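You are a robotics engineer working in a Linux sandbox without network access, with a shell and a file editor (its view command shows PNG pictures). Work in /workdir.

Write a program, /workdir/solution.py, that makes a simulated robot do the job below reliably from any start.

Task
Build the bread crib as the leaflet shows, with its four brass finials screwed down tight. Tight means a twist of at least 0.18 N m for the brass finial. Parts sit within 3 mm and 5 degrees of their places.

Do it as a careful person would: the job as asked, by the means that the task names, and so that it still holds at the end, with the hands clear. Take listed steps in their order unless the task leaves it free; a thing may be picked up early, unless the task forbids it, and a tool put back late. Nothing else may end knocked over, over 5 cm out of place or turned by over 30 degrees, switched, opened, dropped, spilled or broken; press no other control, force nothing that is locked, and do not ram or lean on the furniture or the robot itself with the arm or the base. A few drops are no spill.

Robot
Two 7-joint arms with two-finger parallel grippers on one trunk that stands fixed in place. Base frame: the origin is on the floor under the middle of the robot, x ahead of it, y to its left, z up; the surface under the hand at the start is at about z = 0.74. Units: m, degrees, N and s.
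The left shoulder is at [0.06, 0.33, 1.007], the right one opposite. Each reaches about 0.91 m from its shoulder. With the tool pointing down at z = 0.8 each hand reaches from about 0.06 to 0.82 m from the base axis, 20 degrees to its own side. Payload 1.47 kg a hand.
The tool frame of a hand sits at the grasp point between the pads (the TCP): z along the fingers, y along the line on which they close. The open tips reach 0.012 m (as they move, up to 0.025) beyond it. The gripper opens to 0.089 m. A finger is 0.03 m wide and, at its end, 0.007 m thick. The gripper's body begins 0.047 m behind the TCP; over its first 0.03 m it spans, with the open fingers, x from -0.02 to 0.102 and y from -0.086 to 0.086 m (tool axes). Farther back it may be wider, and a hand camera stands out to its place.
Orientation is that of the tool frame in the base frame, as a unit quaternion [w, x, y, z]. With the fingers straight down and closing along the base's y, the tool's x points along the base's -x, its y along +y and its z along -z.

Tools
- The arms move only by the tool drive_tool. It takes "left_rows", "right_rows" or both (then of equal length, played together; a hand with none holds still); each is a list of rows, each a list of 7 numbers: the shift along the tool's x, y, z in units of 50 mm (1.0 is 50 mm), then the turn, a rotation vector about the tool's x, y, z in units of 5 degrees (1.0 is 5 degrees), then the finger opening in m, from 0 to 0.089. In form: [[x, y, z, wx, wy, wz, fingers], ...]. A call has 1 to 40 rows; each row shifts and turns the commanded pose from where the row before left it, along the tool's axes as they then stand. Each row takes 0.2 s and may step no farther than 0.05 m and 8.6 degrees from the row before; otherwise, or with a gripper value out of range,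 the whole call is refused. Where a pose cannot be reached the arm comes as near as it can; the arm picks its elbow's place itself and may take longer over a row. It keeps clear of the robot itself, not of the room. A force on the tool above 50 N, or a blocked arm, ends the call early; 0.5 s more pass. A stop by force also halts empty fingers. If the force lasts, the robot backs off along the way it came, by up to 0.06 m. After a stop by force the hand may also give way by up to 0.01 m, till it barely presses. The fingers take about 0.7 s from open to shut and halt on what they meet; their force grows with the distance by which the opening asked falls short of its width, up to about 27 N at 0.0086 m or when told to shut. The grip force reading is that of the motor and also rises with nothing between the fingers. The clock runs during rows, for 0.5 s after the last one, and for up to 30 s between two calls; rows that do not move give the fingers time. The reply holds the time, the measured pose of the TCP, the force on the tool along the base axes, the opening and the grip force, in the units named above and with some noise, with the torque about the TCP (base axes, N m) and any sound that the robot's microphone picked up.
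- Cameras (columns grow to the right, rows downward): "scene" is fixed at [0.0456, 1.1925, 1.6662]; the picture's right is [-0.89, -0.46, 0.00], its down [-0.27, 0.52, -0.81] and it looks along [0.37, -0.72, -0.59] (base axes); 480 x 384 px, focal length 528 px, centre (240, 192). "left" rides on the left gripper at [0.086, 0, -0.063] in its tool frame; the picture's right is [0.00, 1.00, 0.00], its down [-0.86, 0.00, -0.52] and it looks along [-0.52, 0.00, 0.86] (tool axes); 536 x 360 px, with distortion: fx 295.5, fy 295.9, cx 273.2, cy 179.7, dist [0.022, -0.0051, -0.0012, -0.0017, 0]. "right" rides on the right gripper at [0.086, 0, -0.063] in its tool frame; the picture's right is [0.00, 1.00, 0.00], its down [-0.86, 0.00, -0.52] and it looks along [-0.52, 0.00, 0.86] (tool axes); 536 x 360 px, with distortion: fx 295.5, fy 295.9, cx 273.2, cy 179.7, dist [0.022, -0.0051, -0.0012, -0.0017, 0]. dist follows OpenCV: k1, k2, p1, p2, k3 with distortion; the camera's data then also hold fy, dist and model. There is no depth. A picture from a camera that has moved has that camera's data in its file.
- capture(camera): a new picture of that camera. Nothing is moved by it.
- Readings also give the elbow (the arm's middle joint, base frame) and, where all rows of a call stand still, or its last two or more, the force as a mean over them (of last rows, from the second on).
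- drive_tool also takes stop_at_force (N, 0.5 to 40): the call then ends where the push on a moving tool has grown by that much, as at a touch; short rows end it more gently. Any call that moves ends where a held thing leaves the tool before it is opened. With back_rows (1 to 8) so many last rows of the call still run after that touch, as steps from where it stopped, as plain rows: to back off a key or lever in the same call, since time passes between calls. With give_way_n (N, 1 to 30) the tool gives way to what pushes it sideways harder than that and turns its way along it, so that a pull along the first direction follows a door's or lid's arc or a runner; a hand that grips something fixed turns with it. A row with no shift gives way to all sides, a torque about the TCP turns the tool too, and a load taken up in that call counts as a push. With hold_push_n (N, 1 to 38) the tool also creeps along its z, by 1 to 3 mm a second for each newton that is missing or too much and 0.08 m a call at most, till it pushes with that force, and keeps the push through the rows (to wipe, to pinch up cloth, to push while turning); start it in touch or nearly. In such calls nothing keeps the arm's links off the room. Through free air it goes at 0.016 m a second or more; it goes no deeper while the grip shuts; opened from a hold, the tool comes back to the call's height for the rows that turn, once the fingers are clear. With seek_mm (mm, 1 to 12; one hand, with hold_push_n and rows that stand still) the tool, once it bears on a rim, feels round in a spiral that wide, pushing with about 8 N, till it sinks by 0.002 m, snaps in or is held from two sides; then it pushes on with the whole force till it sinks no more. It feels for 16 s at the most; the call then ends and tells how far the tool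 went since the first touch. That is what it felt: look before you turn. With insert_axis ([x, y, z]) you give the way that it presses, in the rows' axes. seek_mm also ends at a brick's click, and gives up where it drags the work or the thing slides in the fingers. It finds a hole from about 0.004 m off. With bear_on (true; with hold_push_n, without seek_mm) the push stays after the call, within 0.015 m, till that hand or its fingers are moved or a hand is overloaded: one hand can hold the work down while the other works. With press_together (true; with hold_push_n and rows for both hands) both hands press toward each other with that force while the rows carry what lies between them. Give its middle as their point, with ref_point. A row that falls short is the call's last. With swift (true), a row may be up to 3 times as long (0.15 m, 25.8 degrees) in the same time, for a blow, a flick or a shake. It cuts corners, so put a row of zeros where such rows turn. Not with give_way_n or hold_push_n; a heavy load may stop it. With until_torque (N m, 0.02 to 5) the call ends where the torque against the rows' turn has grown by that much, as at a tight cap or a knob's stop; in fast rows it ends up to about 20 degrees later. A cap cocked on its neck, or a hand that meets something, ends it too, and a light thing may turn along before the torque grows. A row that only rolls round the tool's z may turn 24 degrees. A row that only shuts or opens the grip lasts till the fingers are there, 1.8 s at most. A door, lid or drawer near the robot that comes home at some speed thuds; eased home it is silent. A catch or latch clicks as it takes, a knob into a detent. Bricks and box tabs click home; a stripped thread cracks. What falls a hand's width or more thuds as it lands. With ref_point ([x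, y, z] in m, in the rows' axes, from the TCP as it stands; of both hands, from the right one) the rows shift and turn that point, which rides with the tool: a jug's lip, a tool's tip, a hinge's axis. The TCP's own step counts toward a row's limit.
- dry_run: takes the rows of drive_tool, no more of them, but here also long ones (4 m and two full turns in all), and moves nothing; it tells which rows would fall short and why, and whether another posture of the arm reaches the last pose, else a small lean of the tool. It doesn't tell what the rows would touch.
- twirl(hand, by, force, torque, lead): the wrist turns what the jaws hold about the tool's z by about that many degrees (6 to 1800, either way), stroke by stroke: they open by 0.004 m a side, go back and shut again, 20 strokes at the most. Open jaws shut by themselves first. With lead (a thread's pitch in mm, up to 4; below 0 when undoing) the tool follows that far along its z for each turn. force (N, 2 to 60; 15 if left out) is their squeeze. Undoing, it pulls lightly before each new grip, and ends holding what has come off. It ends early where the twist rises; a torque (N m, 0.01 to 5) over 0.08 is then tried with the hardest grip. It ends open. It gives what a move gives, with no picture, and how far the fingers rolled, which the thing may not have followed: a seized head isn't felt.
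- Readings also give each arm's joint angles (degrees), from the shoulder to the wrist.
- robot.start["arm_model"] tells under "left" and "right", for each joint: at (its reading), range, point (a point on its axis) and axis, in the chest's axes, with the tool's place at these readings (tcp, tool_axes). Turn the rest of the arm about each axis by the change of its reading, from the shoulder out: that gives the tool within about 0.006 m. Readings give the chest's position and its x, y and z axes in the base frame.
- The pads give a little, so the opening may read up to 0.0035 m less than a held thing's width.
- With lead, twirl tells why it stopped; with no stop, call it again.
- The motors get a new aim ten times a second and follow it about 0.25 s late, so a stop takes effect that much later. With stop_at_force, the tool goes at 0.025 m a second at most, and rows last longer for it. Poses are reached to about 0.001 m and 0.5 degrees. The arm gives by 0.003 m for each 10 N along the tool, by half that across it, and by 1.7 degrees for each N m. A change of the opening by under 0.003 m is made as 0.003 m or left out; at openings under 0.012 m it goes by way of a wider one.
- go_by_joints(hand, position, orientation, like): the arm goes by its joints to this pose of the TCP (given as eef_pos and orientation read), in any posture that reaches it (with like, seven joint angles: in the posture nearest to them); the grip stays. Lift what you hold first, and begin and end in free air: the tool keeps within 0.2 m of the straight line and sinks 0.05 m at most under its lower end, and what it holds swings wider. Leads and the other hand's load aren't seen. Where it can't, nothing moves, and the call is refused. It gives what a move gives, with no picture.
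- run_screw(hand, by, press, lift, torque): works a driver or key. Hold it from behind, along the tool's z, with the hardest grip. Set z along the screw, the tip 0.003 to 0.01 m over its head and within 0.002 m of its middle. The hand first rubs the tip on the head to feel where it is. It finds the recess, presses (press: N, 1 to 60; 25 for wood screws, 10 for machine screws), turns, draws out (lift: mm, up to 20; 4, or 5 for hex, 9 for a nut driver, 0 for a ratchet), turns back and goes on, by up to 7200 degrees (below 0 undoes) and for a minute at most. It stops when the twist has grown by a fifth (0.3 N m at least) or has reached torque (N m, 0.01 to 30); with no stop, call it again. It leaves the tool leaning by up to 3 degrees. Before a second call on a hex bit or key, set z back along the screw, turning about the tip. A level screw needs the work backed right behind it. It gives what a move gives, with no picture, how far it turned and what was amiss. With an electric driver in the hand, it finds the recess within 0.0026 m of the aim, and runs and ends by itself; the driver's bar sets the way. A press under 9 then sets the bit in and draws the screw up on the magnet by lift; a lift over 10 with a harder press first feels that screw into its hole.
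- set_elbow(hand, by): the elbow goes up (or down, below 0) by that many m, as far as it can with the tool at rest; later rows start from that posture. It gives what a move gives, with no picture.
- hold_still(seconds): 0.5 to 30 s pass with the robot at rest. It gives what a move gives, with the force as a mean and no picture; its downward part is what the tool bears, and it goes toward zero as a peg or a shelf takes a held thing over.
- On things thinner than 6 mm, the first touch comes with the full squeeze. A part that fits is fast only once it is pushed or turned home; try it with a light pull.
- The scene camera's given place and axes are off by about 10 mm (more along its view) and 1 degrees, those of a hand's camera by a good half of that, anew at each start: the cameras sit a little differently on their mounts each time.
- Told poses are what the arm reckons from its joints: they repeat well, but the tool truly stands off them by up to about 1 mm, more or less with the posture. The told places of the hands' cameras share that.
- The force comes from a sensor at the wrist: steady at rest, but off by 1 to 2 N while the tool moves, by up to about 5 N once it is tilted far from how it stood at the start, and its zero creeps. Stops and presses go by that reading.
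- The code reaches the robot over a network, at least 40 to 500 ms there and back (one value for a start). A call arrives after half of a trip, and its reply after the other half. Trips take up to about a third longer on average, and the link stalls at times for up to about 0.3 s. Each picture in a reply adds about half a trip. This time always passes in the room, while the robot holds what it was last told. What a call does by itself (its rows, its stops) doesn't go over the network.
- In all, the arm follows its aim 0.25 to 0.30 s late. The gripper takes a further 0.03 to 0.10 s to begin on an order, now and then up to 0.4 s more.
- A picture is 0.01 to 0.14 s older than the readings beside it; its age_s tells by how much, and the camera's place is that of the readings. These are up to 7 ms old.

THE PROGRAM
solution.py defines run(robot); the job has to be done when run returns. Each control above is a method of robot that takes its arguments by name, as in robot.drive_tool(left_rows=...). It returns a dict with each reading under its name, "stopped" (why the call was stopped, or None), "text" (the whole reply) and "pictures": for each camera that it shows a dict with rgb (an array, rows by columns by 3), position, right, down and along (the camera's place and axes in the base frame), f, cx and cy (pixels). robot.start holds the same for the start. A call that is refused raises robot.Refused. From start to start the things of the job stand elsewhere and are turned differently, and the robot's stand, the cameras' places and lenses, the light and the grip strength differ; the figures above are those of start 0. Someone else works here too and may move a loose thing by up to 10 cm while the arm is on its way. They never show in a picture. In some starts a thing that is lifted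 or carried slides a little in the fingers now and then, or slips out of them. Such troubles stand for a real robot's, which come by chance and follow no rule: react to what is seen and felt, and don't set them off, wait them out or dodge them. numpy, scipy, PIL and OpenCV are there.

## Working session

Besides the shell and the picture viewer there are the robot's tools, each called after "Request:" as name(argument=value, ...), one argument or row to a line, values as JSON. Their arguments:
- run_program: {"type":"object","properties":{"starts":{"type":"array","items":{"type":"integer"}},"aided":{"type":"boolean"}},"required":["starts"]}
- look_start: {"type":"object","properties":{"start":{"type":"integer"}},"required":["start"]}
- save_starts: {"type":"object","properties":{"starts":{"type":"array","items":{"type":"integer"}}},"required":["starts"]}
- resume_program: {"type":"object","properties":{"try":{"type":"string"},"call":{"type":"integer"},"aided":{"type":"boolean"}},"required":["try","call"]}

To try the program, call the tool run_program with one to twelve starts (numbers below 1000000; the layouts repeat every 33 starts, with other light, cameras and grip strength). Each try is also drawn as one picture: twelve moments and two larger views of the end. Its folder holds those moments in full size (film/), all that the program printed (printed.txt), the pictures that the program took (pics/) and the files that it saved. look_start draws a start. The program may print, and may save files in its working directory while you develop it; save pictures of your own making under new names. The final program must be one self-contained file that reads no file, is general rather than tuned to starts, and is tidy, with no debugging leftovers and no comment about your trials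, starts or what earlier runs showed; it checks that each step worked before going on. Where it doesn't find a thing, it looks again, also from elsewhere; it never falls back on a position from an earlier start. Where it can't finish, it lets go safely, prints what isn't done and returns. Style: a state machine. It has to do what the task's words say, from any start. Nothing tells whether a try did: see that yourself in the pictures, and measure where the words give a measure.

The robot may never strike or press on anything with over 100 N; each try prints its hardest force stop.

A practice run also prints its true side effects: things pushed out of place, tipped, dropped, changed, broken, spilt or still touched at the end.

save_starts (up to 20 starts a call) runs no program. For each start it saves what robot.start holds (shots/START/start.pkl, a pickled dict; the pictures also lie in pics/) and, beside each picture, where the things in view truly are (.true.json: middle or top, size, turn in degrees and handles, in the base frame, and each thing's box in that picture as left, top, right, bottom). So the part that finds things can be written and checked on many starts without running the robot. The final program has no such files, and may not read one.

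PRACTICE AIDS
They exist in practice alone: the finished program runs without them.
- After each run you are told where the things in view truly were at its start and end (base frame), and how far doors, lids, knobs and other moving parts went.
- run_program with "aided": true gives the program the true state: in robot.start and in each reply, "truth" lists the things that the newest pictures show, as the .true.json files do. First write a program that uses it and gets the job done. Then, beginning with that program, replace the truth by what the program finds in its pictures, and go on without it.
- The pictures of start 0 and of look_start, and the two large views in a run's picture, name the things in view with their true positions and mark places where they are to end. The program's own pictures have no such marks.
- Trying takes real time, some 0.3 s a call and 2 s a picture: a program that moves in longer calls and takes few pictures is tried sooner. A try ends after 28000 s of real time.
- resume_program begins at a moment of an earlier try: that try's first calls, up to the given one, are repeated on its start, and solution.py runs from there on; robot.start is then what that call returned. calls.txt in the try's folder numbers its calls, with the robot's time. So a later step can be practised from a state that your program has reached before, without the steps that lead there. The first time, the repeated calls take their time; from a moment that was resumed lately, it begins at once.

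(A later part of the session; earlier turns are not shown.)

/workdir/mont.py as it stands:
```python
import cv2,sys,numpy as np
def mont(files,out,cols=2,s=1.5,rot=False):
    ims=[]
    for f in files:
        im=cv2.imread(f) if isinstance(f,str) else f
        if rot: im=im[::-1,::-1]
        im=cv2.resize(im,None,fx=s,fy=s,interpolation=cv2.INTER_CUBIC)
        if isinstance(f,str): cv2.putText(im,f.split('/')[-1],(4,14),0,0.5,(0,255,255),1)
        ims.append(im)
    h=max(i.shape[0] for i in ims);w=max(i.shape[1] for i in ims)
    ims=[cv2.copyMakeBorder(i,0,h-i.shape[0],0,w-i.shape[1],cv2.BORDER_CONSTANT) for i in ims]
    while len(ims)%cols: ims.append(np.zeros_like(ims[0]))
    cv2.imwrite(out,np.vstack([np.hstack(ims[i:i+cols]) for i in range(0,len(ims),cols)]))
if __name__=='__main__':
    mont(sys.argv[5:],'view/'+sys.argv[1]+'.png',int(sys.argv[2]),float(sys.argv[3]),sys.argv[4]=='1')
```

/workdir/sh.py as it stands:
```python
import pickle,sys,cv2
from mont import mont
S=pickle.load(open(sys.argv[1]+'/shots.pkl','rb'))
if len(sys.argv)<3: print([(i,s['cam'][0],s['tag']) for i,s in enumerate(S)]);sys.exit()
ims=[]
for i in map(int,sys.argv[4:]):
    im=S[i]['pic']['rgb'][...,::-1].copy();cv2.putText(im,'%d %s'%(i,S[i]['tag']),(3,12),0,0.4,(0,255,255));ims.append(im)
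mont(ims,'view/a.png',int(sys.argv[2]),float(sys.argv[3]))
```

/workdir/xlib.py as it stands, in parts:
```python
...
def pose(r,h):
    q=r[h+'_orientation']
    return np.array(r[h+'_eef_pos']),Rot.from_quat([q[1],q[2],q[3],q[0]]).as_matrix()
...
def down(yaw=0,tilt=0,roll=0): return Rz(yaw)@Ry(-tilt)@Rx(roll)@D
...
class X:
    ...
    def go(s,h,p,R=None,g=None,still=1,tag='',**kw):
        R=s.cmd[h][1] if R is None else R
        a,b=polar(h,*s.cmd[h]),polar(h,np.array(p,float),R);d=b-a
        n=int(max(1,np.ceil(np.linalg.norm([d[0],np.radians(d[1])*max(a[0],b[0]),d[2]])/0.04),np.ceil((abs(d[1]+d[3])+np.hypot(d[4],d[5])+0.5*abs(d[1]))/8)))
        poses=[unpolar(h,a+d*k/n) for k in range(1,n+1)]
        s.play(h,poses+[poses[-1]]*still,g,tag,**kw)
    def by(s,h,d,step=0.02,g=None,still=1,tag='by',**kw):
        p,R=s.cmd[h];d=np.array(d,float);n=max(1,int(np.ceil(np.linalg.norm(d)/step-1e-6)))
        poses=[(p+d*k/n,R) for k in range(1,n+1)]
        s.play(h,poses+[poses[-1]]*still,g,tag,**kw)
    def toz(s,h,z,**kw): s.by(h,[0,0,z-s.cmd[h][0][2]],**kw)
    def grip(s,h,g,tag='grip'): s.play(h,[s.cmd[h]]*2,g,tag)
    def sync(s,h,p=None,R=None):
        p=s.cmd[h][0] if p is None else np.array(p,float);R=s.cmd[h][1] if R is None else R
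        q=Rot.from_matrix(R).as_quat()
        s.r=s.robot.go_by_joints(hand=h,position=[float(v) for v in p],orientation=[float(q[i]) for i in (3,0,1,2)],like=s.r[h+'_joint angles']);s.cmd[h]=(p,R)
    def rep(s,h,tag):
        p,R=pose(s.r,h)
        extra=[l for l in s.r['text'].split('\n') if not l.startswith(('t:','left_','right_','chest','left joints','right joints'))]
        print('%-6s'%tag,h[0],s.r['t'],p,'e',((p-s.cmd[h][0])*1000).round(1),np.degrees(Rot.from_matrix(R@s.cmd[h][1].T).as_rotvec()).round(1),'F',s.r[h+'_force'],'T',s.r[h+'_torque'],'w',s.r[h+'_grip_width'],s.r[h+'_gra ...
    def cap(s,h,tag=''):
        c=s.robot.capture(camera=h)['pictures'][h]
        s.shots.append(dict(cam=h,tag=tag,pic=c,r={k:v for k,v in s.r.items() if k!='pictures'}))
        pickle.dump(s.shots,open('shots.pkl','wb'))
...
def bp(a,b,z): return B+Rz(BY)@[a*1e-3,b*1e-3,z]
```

```bash
cd /workdir && cut -c1-190 runs/010_start0/printed.txt | head -60; python3 sh.py runs/010_start0; python3 sh.py runs/010_start0 4 0.9 0 3 4 6 7 8 9 10 11 12 13 14 15 16 17 27
```

```text
in     l 302.0 [0.5461 0.2172 0.852 ] e [ 0.1 -0.2  8. ] [-0.2  0.1  0.1] F [-0.3, 0.0, 0.3] T [0.0, -0.01, -0.01] w 0.026 27.4 ["stopped in row 26 (left hand): the force on the tool changed
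in     r 335.2 [0.3384 0.2152 0.852 ] e [0.3 0.4 8. ] [ 0.1  0.  -0.1] F [0.6, -0.6, 0.2] T [0.0, 0.12, 0.0] w 0.026 27.0 ["stopped in row 27 (right hand): the force on the tool changed by a
in     r 362.4 [0.3393 0.111  0.8516] e [-0.1  0.2  7.6] [ 0.   0.  -0.1] F [0.1, -0.8, 0.6] T [0.05, 0.07, -0.01] w 0.0257 27.1 ["stopped in row 27 (right hand): the force on the tool chang
in     r 391.5 [0.5479 0.1132 0.8522] e [ 0.6 -0.2  8.2] [-0.   0.1 -0.1] F [0.5, -0.1, -0.1] T [0.0, 0.09, -0.01] w 0.0257 26.2 ["stopped in row 27 (right hand): the force on the tool chang
by     l 412.2 [0.7095 0.1868 0.7679] e [-0.2 -0.2 -0.1] [-0.1  0.1  0.1] F [-0.1, -0.2, -0.4] T [0.02, -0.04, -0.01] w 0.0444 0.0 
grip   l 414.0 [0.7096 0.1868 0.7681] e [-0.1 -0.2  0.1] [0.  0.  0.1] F [-0.2, -0.3, -0.3] T [0.06, -0.03, 0.02] w 0.024 27.3 
by     l 416.1 [0.7096 0.1872 0.808 ] e [-0.1  0.2 -0. ] [-0.1  0.1  0.1] F [0.0, -0.2, -0.9] T [0.02, -0.02, -0.01] w 0.024 27.1 
in     l 427.1 [0.4423 0.216  0.9001] e [ 0.3 -0.1  0.1] [ 0.1  0.1 -0.3] F [-0.2, -0.1, -0.9] T [0.01, -0.06, -0.01] w 0.024 27.1 
in     l 429.4 [0.4422 0.2161 0.8902] e [0.2 0.  0.2] [ 0.1  0.1 -0.3] F [0.0, -0.3, -0.7] T [0.02, -0.02, 0.0] w 0.024 27.0 
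in     l 431.7 [0.4423 0.216  0.8808] e [ 0.3 -0.1  0.8] [ 0.1  0.1 -0.3] F [-0.2, -0.3, -1.1] T [0.03, -0.05, 0.0] w 0.024 26.5 
in     l 433.7 [0.4424 0.2157 0.8764] e [ 0.4 -0.4  6.4] [ 0.1  0.1 -0.3] F [-0.9, -0.2, 0.1] T [0.03, -0.09, 0.02] w 0.024 26.8 ["stopped in row 6 (left hand): the force on the tool changed
push   l 436.0 [0.4425 0.2157 0.8762] e [ 0.1  0.  -0.2] [-0.1 -0.   0.1] F [-6.1, 0.5, 13.9] T [0.05, 0.16, 0.02] w 0.024 26.5 
grip   l 437.7 [0.4424 0.2157 0.8762] e [-0.1  0.   0. ] [ 0.1  0.  -0.1] F [0.0, -0.2, -0.2] T [0.01, -0.03, 0.0] w 0.0405 0.0 
by     l 451.3 [0.7508 0.5385 0.7675] e [ 0.4 -0.4 -0.2] [-0.   0.1 -0. ] F [-0.2, -0.3, -0.3] T [0.01, -0.06, 0.0] w 0.0452 0.0 
grip   l 453.2 [0.7509 0.5386 0.7685] e [ 0.5 -0.3  0.8] [-0.   0.1 -0. ] F [0.4, -0.1, 1.4] T [0.01, -0.07, -0.01] w 0.024 26.9 
by     l 455.2 [0.7502 0.5392 0.8077] e [-0.2  0.3  0. ] [-0.   0.1 -0. ] F [0.1, -0.2, -1.1] T [0.02, -0.01, -0.02] w 0.024 27.1 
in     l 467.2 [0.4433 0.1124 0.8998] e [-0.1  0.3 -0.2] [-0.2  0.1 -0.1] F [-0.3, -0.3, -0.9] T [0.02, -0.06, 0.0] w 0.024 27.4 
in     l 469.5 [0.4437 0.1122 0.8905] e [0.3 0.1 0.5] [-0.2  0.1 -0.1] F [-0.2, 0.0, -0.8] T [-0.02, -0.06, 0.0] w 0.024 26.8 
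in     l 471.9 [0.4436 0.112  0.8802] e [ 0.2 -0.1  0.2] [-0.2  0.1 -0.1] F [-0.2, -0.3, -0.9] T [0.01, -0.05, 0.0] w 0.024 27.4 
in     l 474.2 [0.444  0.1117 0.8752] e [ 0.6 -0.4  5.2] [-0.2 -0.  -0.1] F [-0.1, 0.0, -0.3] T [0.0, -0.12, 0.01] w 0.024 27.2 ["stopped in row 8 (left hand): the force on the tool changed 
push   l 476.5 [0.4444 0.1116 0.8747] e [ 0.4 -0.1 -0.5] [ 0.1 -0.1  0.1] F [-6.6, 3.6, 13.7] T [0.11, 0.04, 0.06] w 0.024 26.9 
grip   l 478.2 [0.4445 0.1116 0.8746] e [ 0.1  0.  -0.1] [ 0.  -0.  -0.1] F [-0.2, -0.2, -0.4] T [0.0, -0.05, 0.01] w 0.0405 0.0 
by     l 492.1 [0.7783 0.1535 0.7693] e [0.1 0.1 2.1] [-0.  -0.   0.1] F [-2.2, 0.2, 2.6] T [0.05, -0.04, 0.0] w 0.0456 0.9 
grip   l 493.8 [0.7792 0.1526 0.7713] e [ 1.  -0.8  4.1] [-0.1 -0.1  0.1] F [-0.8, -0.1, 4.3] T [-0.02, -0.08, 0.07] w 0.024 27.2 
by     l 496.2 [0.7785 0.1532 0.8068] e [ 0.3 -0.2 -0.4] [-0.   0.1  0.1] F [-0.4, -0.3, -0.7] T [0.01, -0.11, 0.0] w 0.0 19.0 ['stopped in row 5 (left hand): the held thing left the tool; t
in     l 506.0 [0.5467 0.1657 0.9005] e [0.  0.3 0.5] [ 0.  -0.2 -0.1] F [-0.1, -0.3, -0.5] T [0.02, -0.04, 0.0] w 0.0 19.7 
in     l 508.4 [0.5466 0.1652 0.8903] e [-0.1 -0.2  0.3] [ 0.1 -0.1 -0.1] F [0.0, -0.3, -0.4] T [0.03, -0.03, 0.0] w 0.0 19.6 
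in     l 510.5 [0.5474 0.1651 0.8866] e [ 0.7 -0.3  6.6] [-0.1 -0.2 -0.1] F [0.0, -0.4, 0.3] T [0.03, -0.02, 0.0] w 0.0 19.4 ["stopped in row 7 (left hand): the force on the tool changed by 
push   l 512.8 [0.5498 0.1639 0.8865] e [ 2.4 -1.2 -0.1] [ 0.  -0.3  0. ] F [-0.9, -0.2, 14.4] T [0.04, 0.04, 0.0] w 0.0 19.6 
grip   l 514.8 [0.55   0.1638 0.8866] e [ 0.2 -0.1  0.1] [0. 0. 0.] F [-0.1, -0.3, -0.8] T [0.02, -0.03, 0.0] w 0.0399 0.0 
by     r 533.4 [ 0.7214 -0.1795  0.7679] e [-0.3 -0.5 -0.1] [-0.1  0.2 -0.2] F [0.6, 0.0, 0.1] T [0.02, 0.1, 0.01] w 0.0449 0.0 
grip   r 535.3 [ 0.7215 -0.1795  0.7681] e [-0.2 -0.5  0.1] [-0.1  0.2 -0.2] F [0.3, 0.0, -0.1] T [0.01, 0.07, 0.01] w 0.024 26.7 
by     r 537.5 [ 0.7217 -0.1792  0.8086] e [ 0.  -0.2  0.6] [-0.1  0.1 -0.2] F [0.1, -0.4, -0.5] T [0.07, 0.03, -0.01] w 0.024 27.3 
in     r 549.0 [0.3389 0.1629 0.9002] e [0.2 0.1 0.2] [-0.2 -0.  -0.1] F [0.4, 0.2, -0.3] T [-0.01, 0.07, 0.0] w 0.024 27.1 
in     r 551.4 [0.3388 0.163  0.8902] e [0.1 0.2 0.2] [-0.2 -0.  -0.1] F [0.4, 0.4, -0.5] T [-0.05, 0.07, 0.01] w 0.024 26.9 
in     r 553.7 [0.3386 0.1629 0.8803] e [-0.1  0.1  0.3] [-0.2 -0.  -0.1] F [0.7, 0.1, -0.2] T [0.0, 0.09, 0.0] w 0.024 26.5 
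in     r 556.0 [0.339  0.1633 0.876 ] e [0.3 0.5 6. ] [-0.2 -0.  -0.1] F [0.2, -0.1, 0.3] T [-0.05, 0.06, 0.0] w 0.024 26.5 ["stopped in row 8 (right hand): the force on the tool changed by 
push   r 558.3 [0.3393 0.1637 0.8758] e [ 0.3  0.4 -0.2] [ 0.1 -0.1  0. ] F [-3.8, -7.6, 14.7] T [-0.15, 0.17, -0.02] w 0.024 27.3 
grip   r 560.2 [0.3393 0.1637 0.8759] e [0.  0.  0.1] [0. 0. 0.] F [0.3, 0.2, -0.4] T [-0.02, 0.05, 0.0] w 0.0399 0.0 
[(0, 'l', 'pre'), (1, 'l', 'at'), (2, 'l', 'gripped'), (3, 'l', 'held'), (4, 'l', 'over'), (5, 'l', 'in'), (6, 'l', 'after'), (7, 'l', 'pre'), (8, 'l', 'at'), (9, 'l', 'gripped'), (10, 'l', 'held'), (11, 'l', 'over'), (12, 'l', 'in'), (13, 'l', 'after'), (14, 'l', 'pre'), (15, 'l', 'at'), (16, 'l', 'gripped'), (17, 'l', 'held'), (18, 'l', 'over'), (19, 'l', 'in'), (20, 'l', 'after'), (21, 'r', 'pre'), (22, 'r', 'at'), (23, 'r', 'gripped'), (24, 'r', 'held'), (25, 'r', 'over'), (26, 'r', 'in'), (27, 'r', 'after'), (28, 's', '')]
```

View /workdir/view/a.png

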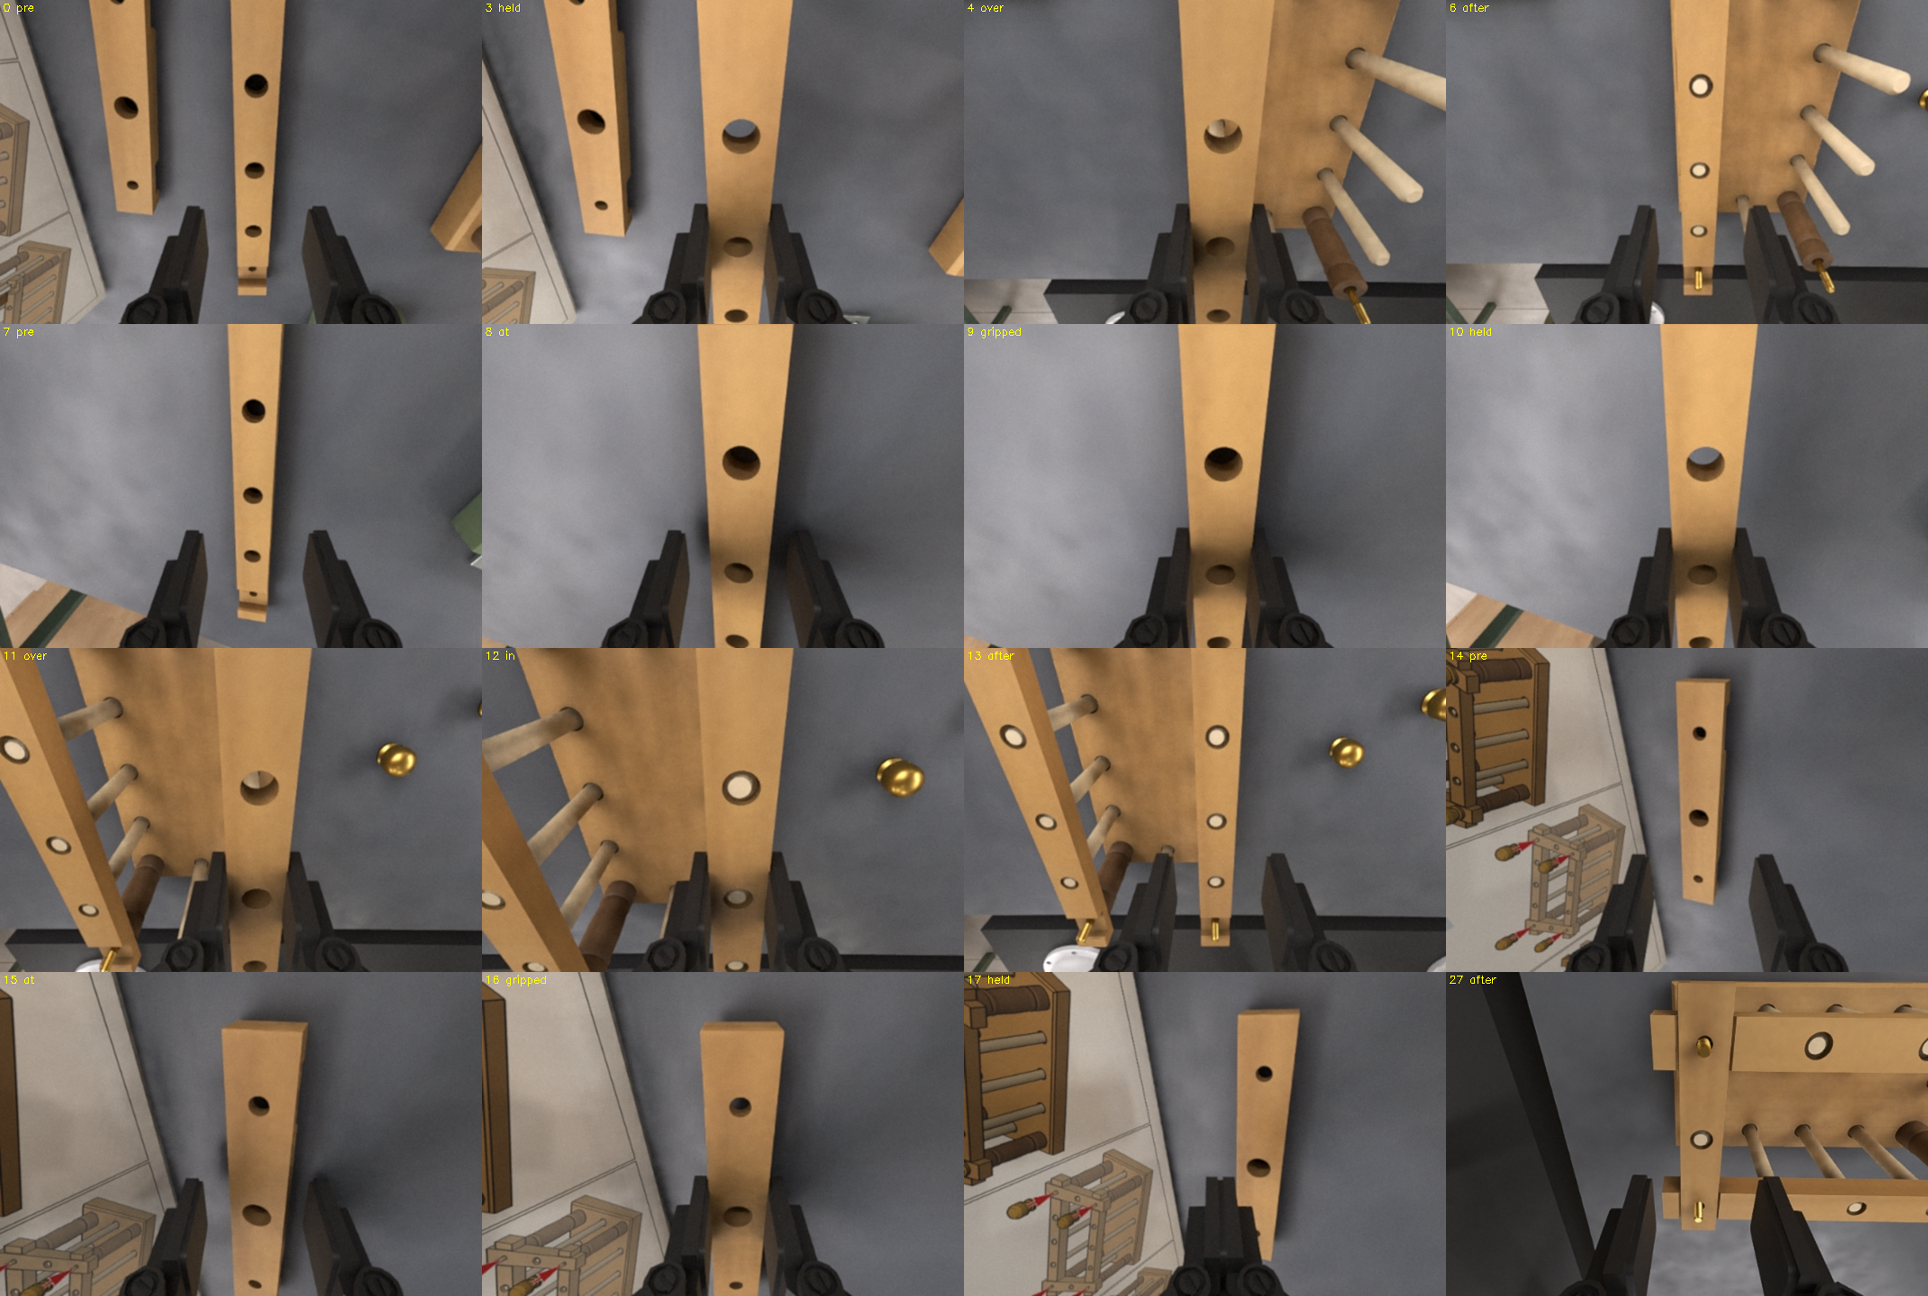

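```bash
cd /workdir && tail -3 runs/010_start0/calls.txt && cat > e.py <<'E'
def run(robot):
    x=X(robot);h='right'
    def fin(s,r,tw):
        x.go(h,[*s,1.0],down(-90),g=0.045,tag='');x.toz(h,0.82,tag='');x.sync(h);x.toz(h,0.772,tag='');x.grip(h,0,tag='');x.toz(h,1.0,tag='')
        p=bp(*r,1.0);az=np.degrees(np.arctan2(p[1]+0.33,p[0]-0.06))
        x.go(h,p,down(az+180+tw),tag='');x.toz(h,0.92,tag='');x.sync(h);x.cap(h,'over')
        x.by(h,[0,0,-0.025],step=0.001,stop_at_force=4);x.cap(h,'on');print(x.r['right_joint angles'])
    def roll(a,dz,g,step=24,**kw):
        n=int(np.ceil(abs(a)/step));t=time.time()
        x.r=robot.drive_tool(right_rows=[[0,0,dz/0.05/n,0,0,a/5/n,g] for k in range(n)],**kw);x.g[h]=g;x.rep(h,'roll');print(x.r['right_joint angles'],round(time.time()-t,1))
    fin((0.494,-0.088),(-104,-52),144)
    for k in range(12):
        roll(288,0,0,until_torque=0.1)
        if x.r['stopped']: break
        x.r=robot.drive_tool(right_rows=[[0,0,0,0,0,0,0.036]]);x.rep(h,'open')
        roll(-288,0,0.036);x.cap(h,'st')
        x.r=robot.drive_tool(right_rows=[[0,0,0.0008/0.05,0,0,0,0.036],[0,0,0,0,0,0,0]]);x.rep(h,'shut')
    x.cmd[h]=pose(x.r,h);x.cap(h,'end')
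    x.r=robot.twirl(hand=h,by=360,lead=1.0,force=27,torque=0.25);x.rep(h,'twirl');x.cmd[h]=pose(x.r,h);x.g[h]=0.04
    x.cap(h,'tight');x.toz(h,1.0);x.cap(h,'tight')
E
cat xlib.py e.py > solution.py
```

```text
324 564.8 s drive_tool
325 571.4 s drive_tool
326 571.6 s capture
```

Request:
resume_program(
  try="runs/010_start0",
  call=326,
)

```text
start 0: the program ran to its end; ended at 712 s after 53 calls; force stops 0; side effects: none; picture: runs/011_start0/film.png
truly, at the start (base frame, m): crib base middle [0.442, 0.164, 0.807], turned -179.0 degrees; ash spindle middle [0.564, 0.499, 0.804], turned -90.0 degrees; ash spindle middle [0.564, 0.453, 0.804], turned -90.0 degrees; ash spindle middle [0.564, 0.407, 0.804], turned -90.0 degrees; ash spindle middle [0.564, 0.361, 0.804], turned -90.0 degrees; ash spindle middle [0.616, 0.499, 0.804], turned -90.0 degrees; ash spindle middle [0.616, 0.453, 0.804], turned -90.0 degrees; ash spindle middle [0.616, 0.407, 0.804], turned -90.0 degrees; ash spindle middle [0.616, 0.361, 0.804], turned -90.0 degrees; turned post middle [0.587, -0.206, 0.782], turned -158.0 degrees; turned post middle [0.632, -0.002, 0.782], turned 61.0 degrees; turned post middle [0.549, -0.358, 0.782], turned -52.0 degrees; turned post middle [0.622, 0.143, 0.782], turned 107.0 degrees; long rail middle [0.753, 0.54, 0.748], turned 109.0 degrees; short rail middle [0.783, 0.153, 0.748], turned 86.0 degrees; long rail middle [0.709, 0.187, 0.748], turned -85.0 degrees
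truly, at the end (base frame, m): crib base middle [0.442, 0.164, 0.807], turned -179.0 degrees; ash spindle middle [0.495, 0.112, 0.804], turned -90.0 degrees; ash spindle middle [0.443, 0.112, 0.804], turned -89.0 degrees; ash spindle middle [0.391, 0.111, 0.804], turned -90.0 degrees; ash spindle middle [0.338, 0.162, 0.804], turned -90.0 degrees; turned post middle [0.338, 0.214, 0.806], turned -158.0 degrees; turned post middle [0.339, 0.111, 0.806], turned 60.0 degrees; turned post middle [0.546, 0.217, 0.806], turned 107.0 degrees; long rail middle [0.443, 0.112, 0.856], turned -180.0 degrees; short rail middle [0.547, 0.165, 0.856], turned 91.0 degrees; long rail middle [0.442, 0.215, 0.856], turned 1.0 degrees; short rail middle [0.339, 0.163, 0.856], turned 91.0 degrees; brass finial middle [0.451, -0.015, 0.754], turned -169.0 degrees; brass finial middle [0.339, 0.11, 0.878], turned -47.0 degrees; brass finial middle [0.474, -0.171, 0.754], turned -45.0 degrees
0.1] F [0.6, -0.1, 0.5] T [-0.08, 0.03, 0.0] w 0.0257 26.2 
roll   r 646.3 [0.339  0.1106 0.8974] e [-0.3  0.5 -4.3] [ 0.2  0.2 72.2] F [0.7, 0.7, -2.7] T [0.03, 0.03, -0.02] w 0.0257 27.2 
[79.7, 15.2, -23.8, 111.2, 7.5, 55.2, 138.7] 26.6
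open   r 648.2 [0.3388 0.1108 0.8983] e [-0.5  0.7 -3.4] [ 0.1  0.2 72.2] F [0.2, 0.3, -0.4] T [-0.03, 0.04, 0.01] w 0.036 0.0 
roll   r 651.3 [0.3386 0.1109 0.8981] e [-0.7  0.8 -3.6] [ 0.  -0.1  0.2] F [0.3, 0.2, -0.5] T [0.0, 0.05, 0.0] w 0.036 0.1 
[51.4, 13.9, 6.8, 111.4, -2.2, 54.8, -142.6] 1.7
shut   r 653.0 [0.3391 0.1106 0.8979] e [-0.2  0.5 -3.8] [ 0.1 -0.1  0. ] F [0.1, -0.5, -0.5] T [-0.01, 0.01, -0.01] w 0.0257 27.1 
roll   r 657.7 [0.3389 0.1105 0.8973] e [-0.4  0.4 -4.4] [ 0.2  0.1 72.2] F [-0.1, -0.4, -0.5] T [0.05, 0.09, -0.01] w 0.0257 26.4 
[80.3, 15.1, -24.4, 111.4, 7.7, 55.0, 138.5] 28.0
open   r 658.8 [0.3392 0.1104 0.8975] e [-0.1  0.3 -4.2] [ 0.2  0.1 72.2] F [0.1, 0.0, -0.2] T [0.0, 0.03, 0.0] w 0.0355 0.1 
roll   r 662.0 [0.3391 0.111  0.8978] e [-0.2  0.9 -3.9] [0.1 0.  0.3] F [0.3, 0.3, 0.1] T [-0.02, 0.04, 0.01] w 0.0355 0.0 
[51.4, 13.9, 6.7, 111.4, -2.0, 54.7, -142.9] 1.9
shut   r 663.6 [0.3395 0.1105 0.8969] e [ 0.2  0.4 -4.8] [0.1 0.  0. ] F [0.3, -0.1, -0.3] T [-0.02, 0.01, -0.02] w 0.0257 26.7 
roll   r 668.3 [0.3389 0.1106 0.896 ] e [-0.4  0.5 -5.7] [ 0.3 -0.1 71.9] F [0.0, 1.2, -2.2] T [0.03, -0.01, -0.01] w 0.0257 27.2 
[80.3, 15.1, -24.3, 111.7, 7.6, 54.6, 138.7] 27.6
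open   r 670.2 [0.3393 0.1109 0.8967] e [ 0.   0.8 -5. ] [ 0.2 -0.  72. ] F [-0.1, -0.1, -0.3] T [0.02, -0.01, 0.0] w 0.036 0.0 
roll   r 673.4 [0.3396 0.1115 0.8968] e [ 0.3  1.4 -4.9] [ 0.  -0.1  0.1] F [0.2, 0.3, -0.1] T [-0.02, 0.04, 0.0] w 0.036 0.1 
[51.1, 14.2, 7.1, 111.3, -2.3, 54.7, -142.4] 1.8
shut   r 675.0 [0.3389 0.1104 0.8959] e [-0.4  0.3 -5.8] [ 0.  -0.1  0. ] F [0.3, -0.4, -0.2] T [-0.07, 0.01, 0.01] w 0.0257 26.9 
roll   r 677.6 [0.3389 0.1103 0.8955] e [-0.4  0.2 -6.2] [   0.     0.  -139.9] F [-0.1, 0.2, -0.1] T [-0.01, -0.01, -0.04] w 0.0257 26.4 ['stopped in row 8 (right hand): the torque grew by the amount asked; the commanded pose is now the measured one']
[64.2, 14.1, -7.1, 111.6, 2.3, 54.4, -5.7] 13.1
twirl  r 709.2 [0.3392 0.1108 0.8949] e [ 0.3  0.5 -0.6] [ 0.3 -0.1  0.3] F [0.5, -0.2, -0.3] T [0.03, 0.09, 0.01] w 0.0388 0.2 ['fingers rolled: 360.0', 'strokes: 4']
by     r 711.7 [0.3385 0.1102 0.9995] e [-0.7 -0.6 -0.5] [ 0.2 -0.   0.1] F [0.0, -0.1, -0.4] T [0.01, 0.02, 0.01] w 0.0388 0.0
```

```bash
cd /workdir && cut -c1-170 runs/011_start0/printed.txt | head -40; python3 sh.py runs/011_start0; python3 sh.py runs/011_start0 4 0.9 0 1 2 4 6 8 9 10 11 12
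```

```text
by     r 598.5 [0.3393 0.1101 0.9017] e [-0.1 -0.7  6.7] [-0.1 -0.  -0.1] F [0.4, 0.0, -0.1] T [-0.07, 0.12, -0.01] w 0.0257 26.9 ["stopped in row 21 (right hand): the fo
[51.9, 13.7, 6.2, 111.0, -1.9, 55.5, -142.7]
roll   r 603.2 [0.3394 0.1103 0.901 ] e [ 0.1  0.2 -0.7] [ 0.  -0.2 72. ] F [0.6, 0.0, -3.3] T [0.06, 0.13, 0.01] w 0.0257 26.8 
[80.2, 14.7, -24.3, 111.3, 7.2, 55.3, 138.9] 22.4
open   r 604.3 [0.3395 0.1108 0.9023] e [0.2 0.7 0.6] [ 0.  -0.2 72.2] F [0.1, 0.0, -0.3] T [0.0, 0.03, 0.0] w 0.0355 0.1 
roll   r 607.5 [0.3391 0.1103 0.9021] e [-0.2  0.2  0.4] [0.3 0.1 0.2] F [0.0, 0.3, 0.0] T [-0.03, 0.01, -0.01] w 0.0355 0.1 
[49.0, 13.6, 9.2, 111.3, -2.5, 55.1, -142.5] 1.6
shut   r 609.1 [0.3399 0.1104 0.9013] e [ 0.6  0.3 -0.4] [ 0.3  0.1 -0.1] F [1.1, -1.0, 1.7] T [-0.07, 0.04, -0.01] w 0.0257 26.7 
roll   r 613.5 [0.3393 0.1109 0.9004] e [ 0.   0.8 -1.3] [ 0.2  0.2 72.1] F [0.3, -0.5, -0.1] T [0.06, 0.1, 0.0] w 0.0257 27.0 
[77.2, 14.6, -21.1, 111.0, 6.5, 55.5, 139.4] 23.1
open   r 614.6 [0.3393 0.1109 0.9004] e [ 0.   0.8 -1.3] [ 0.2  0.2 72.1] F [0.6, -0.2, -0.2] T [0.04, 0.1, 0.0] w 0.036 0.0 
roll   r 617.7 [0.3394 0.1112 0.9014] e [ 0.1  1.1 -0.3] [ 0.2 -0.3  0.1] F [0.2, 0.0, -0.5] T [0.01, 0.04, 0.0] w 0.036 0.0 
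[48.9, 13.8, 9.6, 111.1, -3.1, 55.2, -141.8] 2.1
shut   r 619.4 [0.3397 0.1106 0.9   ] e [ 0.4  0.5 -1.7] [ 0.  -0.2 -0.1] F [0.4, -1.6, -0.2] T [-0.04, 0.03, 0.0] w 0.0257 26.4 
roll   r 624.2 [0.339  0.1109 0.8992] e [-0.3  0.8 -2.5] [ 0.2  0.2 72. ] F [1.1, 0.8, -1.4] T [0.04, 0.08, 0.0] w 0.0257 26.6 
[77.6, 14.8, -21.5, 111.0, 6.7, 55.5, 139.4] 26.4
open   r 626.1 [0.3392 0.111  0.9003] e [-0.1  0.9 -1.4] [ 0.   0.3 72. ] F [0.5, 0.4, -0.6] T [-0.06, 0.08, 0.01] w 0.036 0.0 
roll   r 629.2 [0.3388 0.1115 0.8998] e [-0.5  1.4 -1.9] [-0.   0.1  0.6] F [0.5, 0.8, -0.4] T [-0.08, 0.08, 0.01] w 0.036 0.1 
[49.8, 14.1, 8.5, 110.9, -2.5, 55.3, -142.6] 1.8
shut   r 630.9 [0.3397 0.1105 0.8997] e [ 0.4  0.4 -2. ] [-0.  -0.  -0.1] F [0.0, -0.5, 2.2] T [-0.04, 0.09, -0.01] w 0.026 27.0 
roll   r 635.2 [0.3391 0.1107 0.899 ] e [-0.2  0.6 -2.7] [ 0.2  0.1 71.9] F [-0.5, 0.5, -0.2] T [-0.07, 0.01, 0.02] w 0.026 26.9 
[78.9, 14.9, -22.9, 111.2, 7.1, 55.3, 139.1] 21.6
open   r 636.4 [0.3391 0.1107 0.899 ] e [-0.2  0.6 -2.7] [ 0.2  0.1 71.9] F [-0.1, 0.4, -0.2] T [-0.05, -0.01, 0.0] w 0.036 0.1 
roll   r 639.5 [0.3392 0.1104 0.8987] e [-0.1  0.3 -3. ] [ 0.3 -0.2  0.5] F [0.5, 0.5, -0.4] T [-0.07, 0.09, 0.0] w 0.036 0.1 
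[51.0, 13.7, 7.1, 111.6, -2.0, 54.6, -142.9] 1.8
shut   r 641.2 [0.3395 0.1107 0.8982] e [ 0.2  0.6 -3.5] [ 0.3 -0.2  0.1] F [0.6, -0.1, 0.5] T [-0.08, 0.03, 0.0] w 0.0257 26.2 
roll   r 646.3 [0.339  0.1106 0.8974] e [-0.3  0.5 -4.3] [ 0.2  0.2 72.2] F [0.7, 0.7, -2.7] T [0.03, 0.03, -0.02] w 0.0257 27.2 
[79.7, 15.2, -23.8, 111.2, 7.5, 55.2, 138.7] 26.6
open   r 648.2 [0.3388 0.1108 0.8983] e [-0.5  0.7 -3.4] [ 0.1  0.2 72.2] F [0.2, 0.3, -0.4] T [-0.03, 0.04, 0.01] w 0.036 0.0 
roll   r 651.3 [0.3386 0.1109 0.8981] e [-0.7  0.8 -3.6] [ 0.  -0.1  0.2] F [0.3, 0.2, -0.5] T [0.0, 0.05, 0.0] w 0.036 0.1 
[51.4, 13.9, 6.8, 111.4, -2.2, 54.8, -142.6] 1.7
shut   r 653.0 [0.3391 0.1106 0.8979] e [-0.2  0.5 -3.8] [ 0.1 -0.1  0. ] F [0.1, -0.5, -0.5] T [-0.01, 0.01, -0.01] w 0.0257 27.1 
roll   r 657.7 [0.3389 0.1105 0.8973] e [-0.4  0.4 -4.4] [ 0.2  0.1 72.2] F [-0.1, -0.4, -0.5] T [0.05, 0.09, -0.01] w 0.0257 26.4 
[80.3, 15.1, -24.4, 111.4, 7.7, 55.0, 138.5] 28.0
open   r 658.8 [0.3392 0.1104 0.8975] e [-0.1  0.3 -4.2] [ 0.2  0.1 72.2] F [0.1, 0.0, -0.2] T [0.0, 0.03, 0.0] w 0.0355 0.1 
roll   r 662.0 [0.3391 0.111  0.8978] e [-0.2  0.9 -3.9] [0.1 0.  0.3] F [0.3, 0.3, 0.1] T [-0.02, 0.04, 0.01] w 0.0355 0.0 
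[51.4, 13.9, 6.7, 111.4, -2.0, 54.7, -142.9] 1.9
shut   r 663.6 [0.3395 0.1105 0.8969] e [ 0.2  0.4 -4.8] [0.1 0.  0. ] F [0.3, -0.1, -0.3] T [-0.02, 0.01, -0.02] w 0.0257 26.7 
roll   r 668.3 [0.3389 0.1106 0.896 ] e [-0.4  0.5 -5.7] [ 0.3 -0.1 71.9] F [0.0, 1.2, -2.2] T [0.03, -0.01, -0.01] w 0.0257 27.2 
[80.3, 15.1, -24.3, 111.7, 7.6, 54.6, 138.7] 27.6
[(0, 'r', 'over'), (1, 'r', 'on'), (2, 'r', 'st'), (3, 'r', 'st'), (4, 'r', 'st'), (5, 'r', 'st'), (6, 'r', 'st'), (7, 'r', 'st'), (8, 'r', 'st'), (9, 'r', 'end'), (10, 'r', 'tight'), (11, 'r', 'tight')]Traceback (most recent call last):
  File "/workdir/sh.py", line 7, in <module>
    im=S[i]['pic']['rgb'][...,::-1].copy();cv2.putText(im,'%d %s'%(i,S[i]['tag']),(3,12),0,0.4,(0,255,255));ims.append(im)
       ~^^^
IndexError: list index out of range
```

View /workdir/view/a.png

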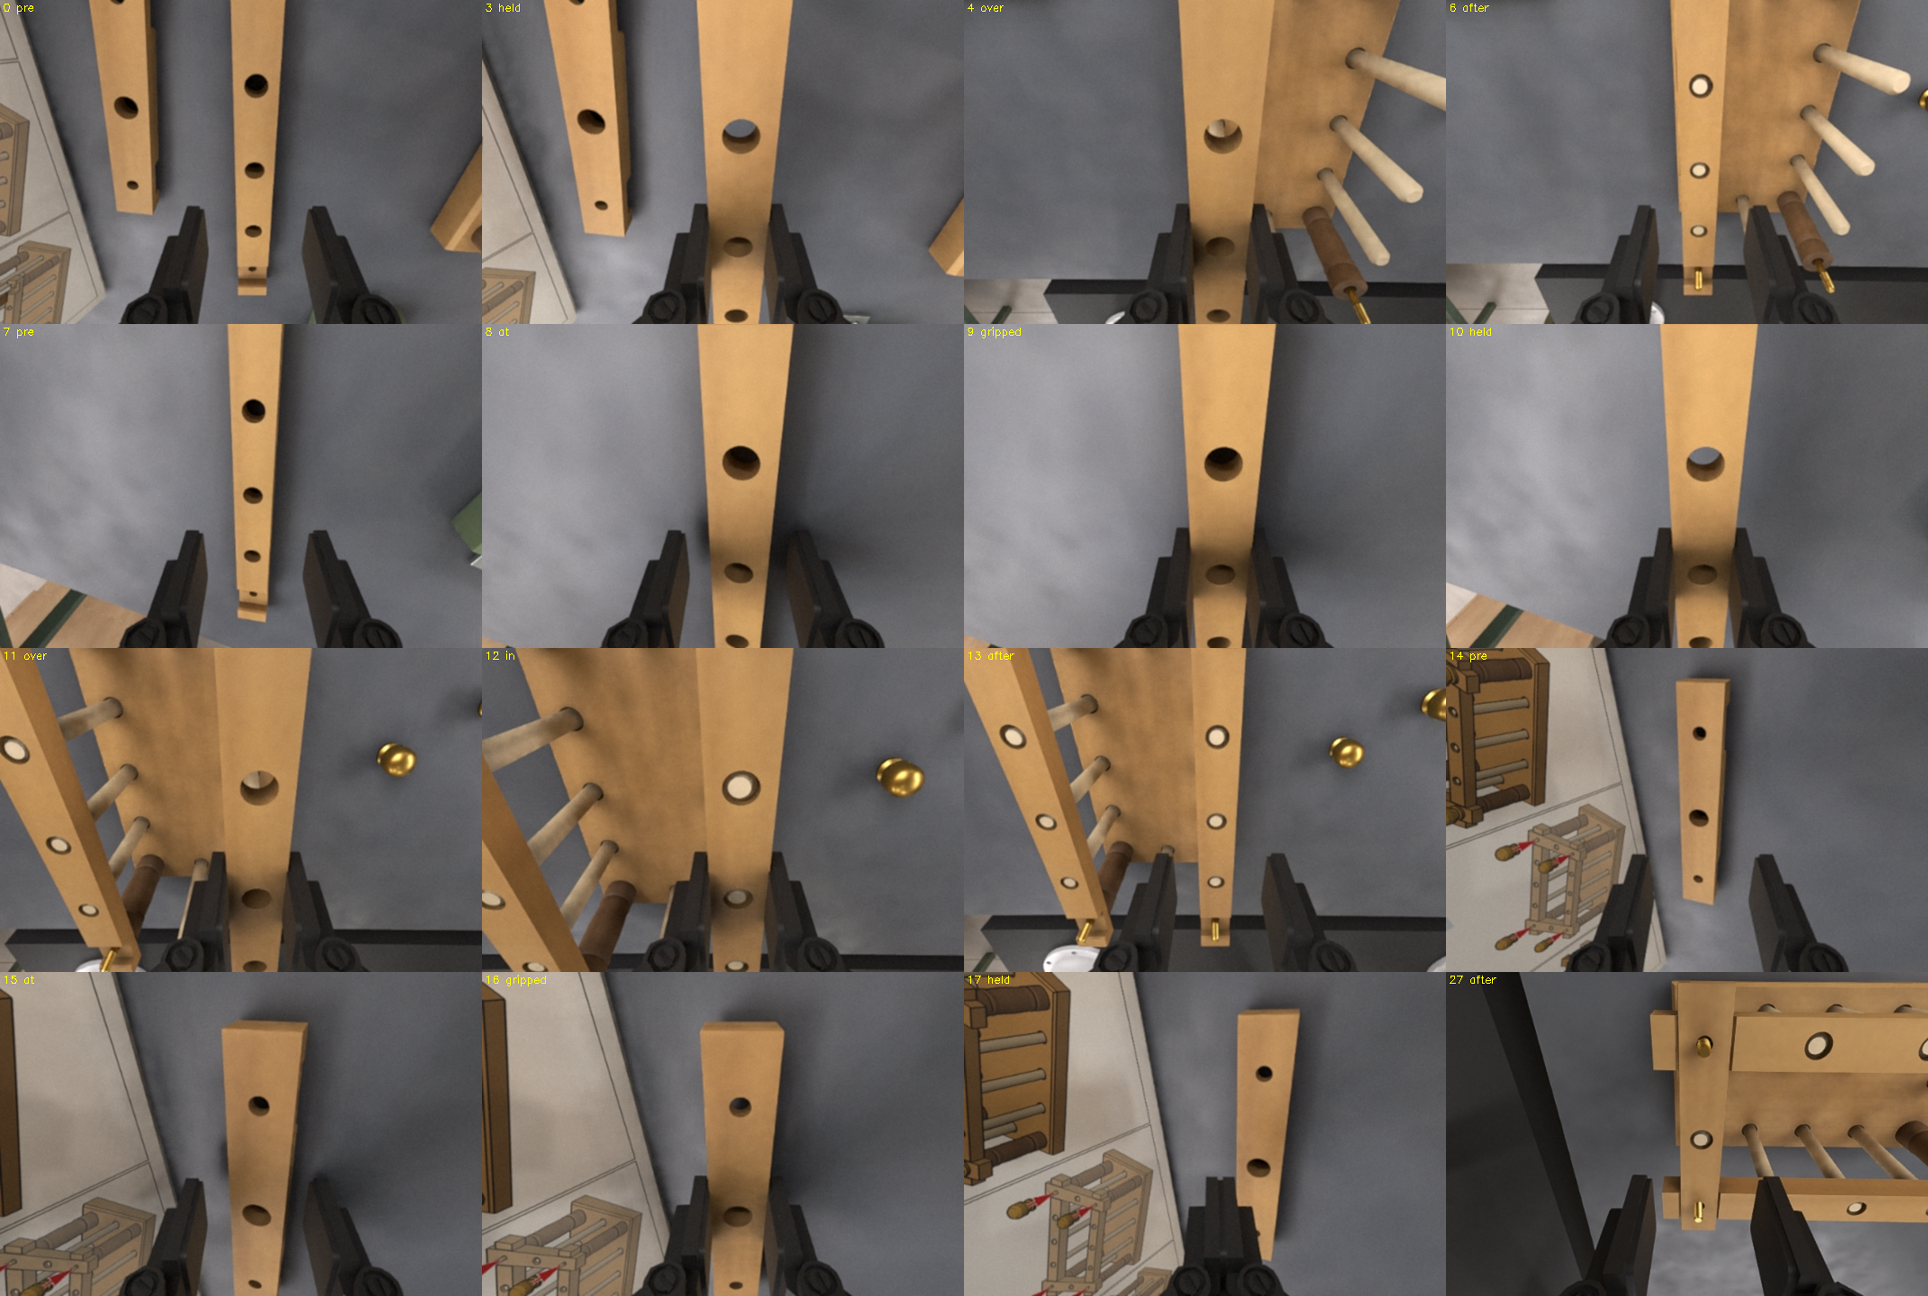

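```bash
cd /workdir && tail -12 runs/011_start0/calls.txt; python3 sh.py runs/011_start0 4 0.9 0 1 2 5 8 9 10 11; cat > e.py <<'E'
def run(robot):
    x=X(robot);h='right'
    def roll(a,dz,g,step=24,still=0,**kw):
        n=int(np.ceil(abs(a)/step));t=time.time()
        x.r=robot.drive_tool(right_rows=[[0,0,dz/0.05/n,0,0,a/5/n,g] for k in range(n)]+[[0,0,0,0,0,0,g]]*still,**kw);x.g[h]=g
        print(x.r['t'],x.r['right_eef_pos'],x.r['right_force'],x.r['right_torque'],x.r['right_joint angles'][6],x.r['right_grip_width'],round(time.time()-t,1),x.r['stopped'],x.r['text'].split('\n')[-1][:60] if 'sound' in x.r['text'] else '')
    print(x.r['text'])
    for k in range(30):
        roll(3,0,0,still=2)
    x.cap(h,'end')
E
cat xlib.py e.py > solution.py
```

```text
368 663.6 s drive_tool
369 668.3 s drive_tool
370 670.2 s drive_tool
371 673.4 s drive_tool
372 673.6 s capture
373 675.0 s drive_tool
374 677.6 s drive_tool
375 677.8 s capture
376 709.2 s twirl
377 709.4 s capture
378 711.7 s drive_tool
379 711.9 s capture
```

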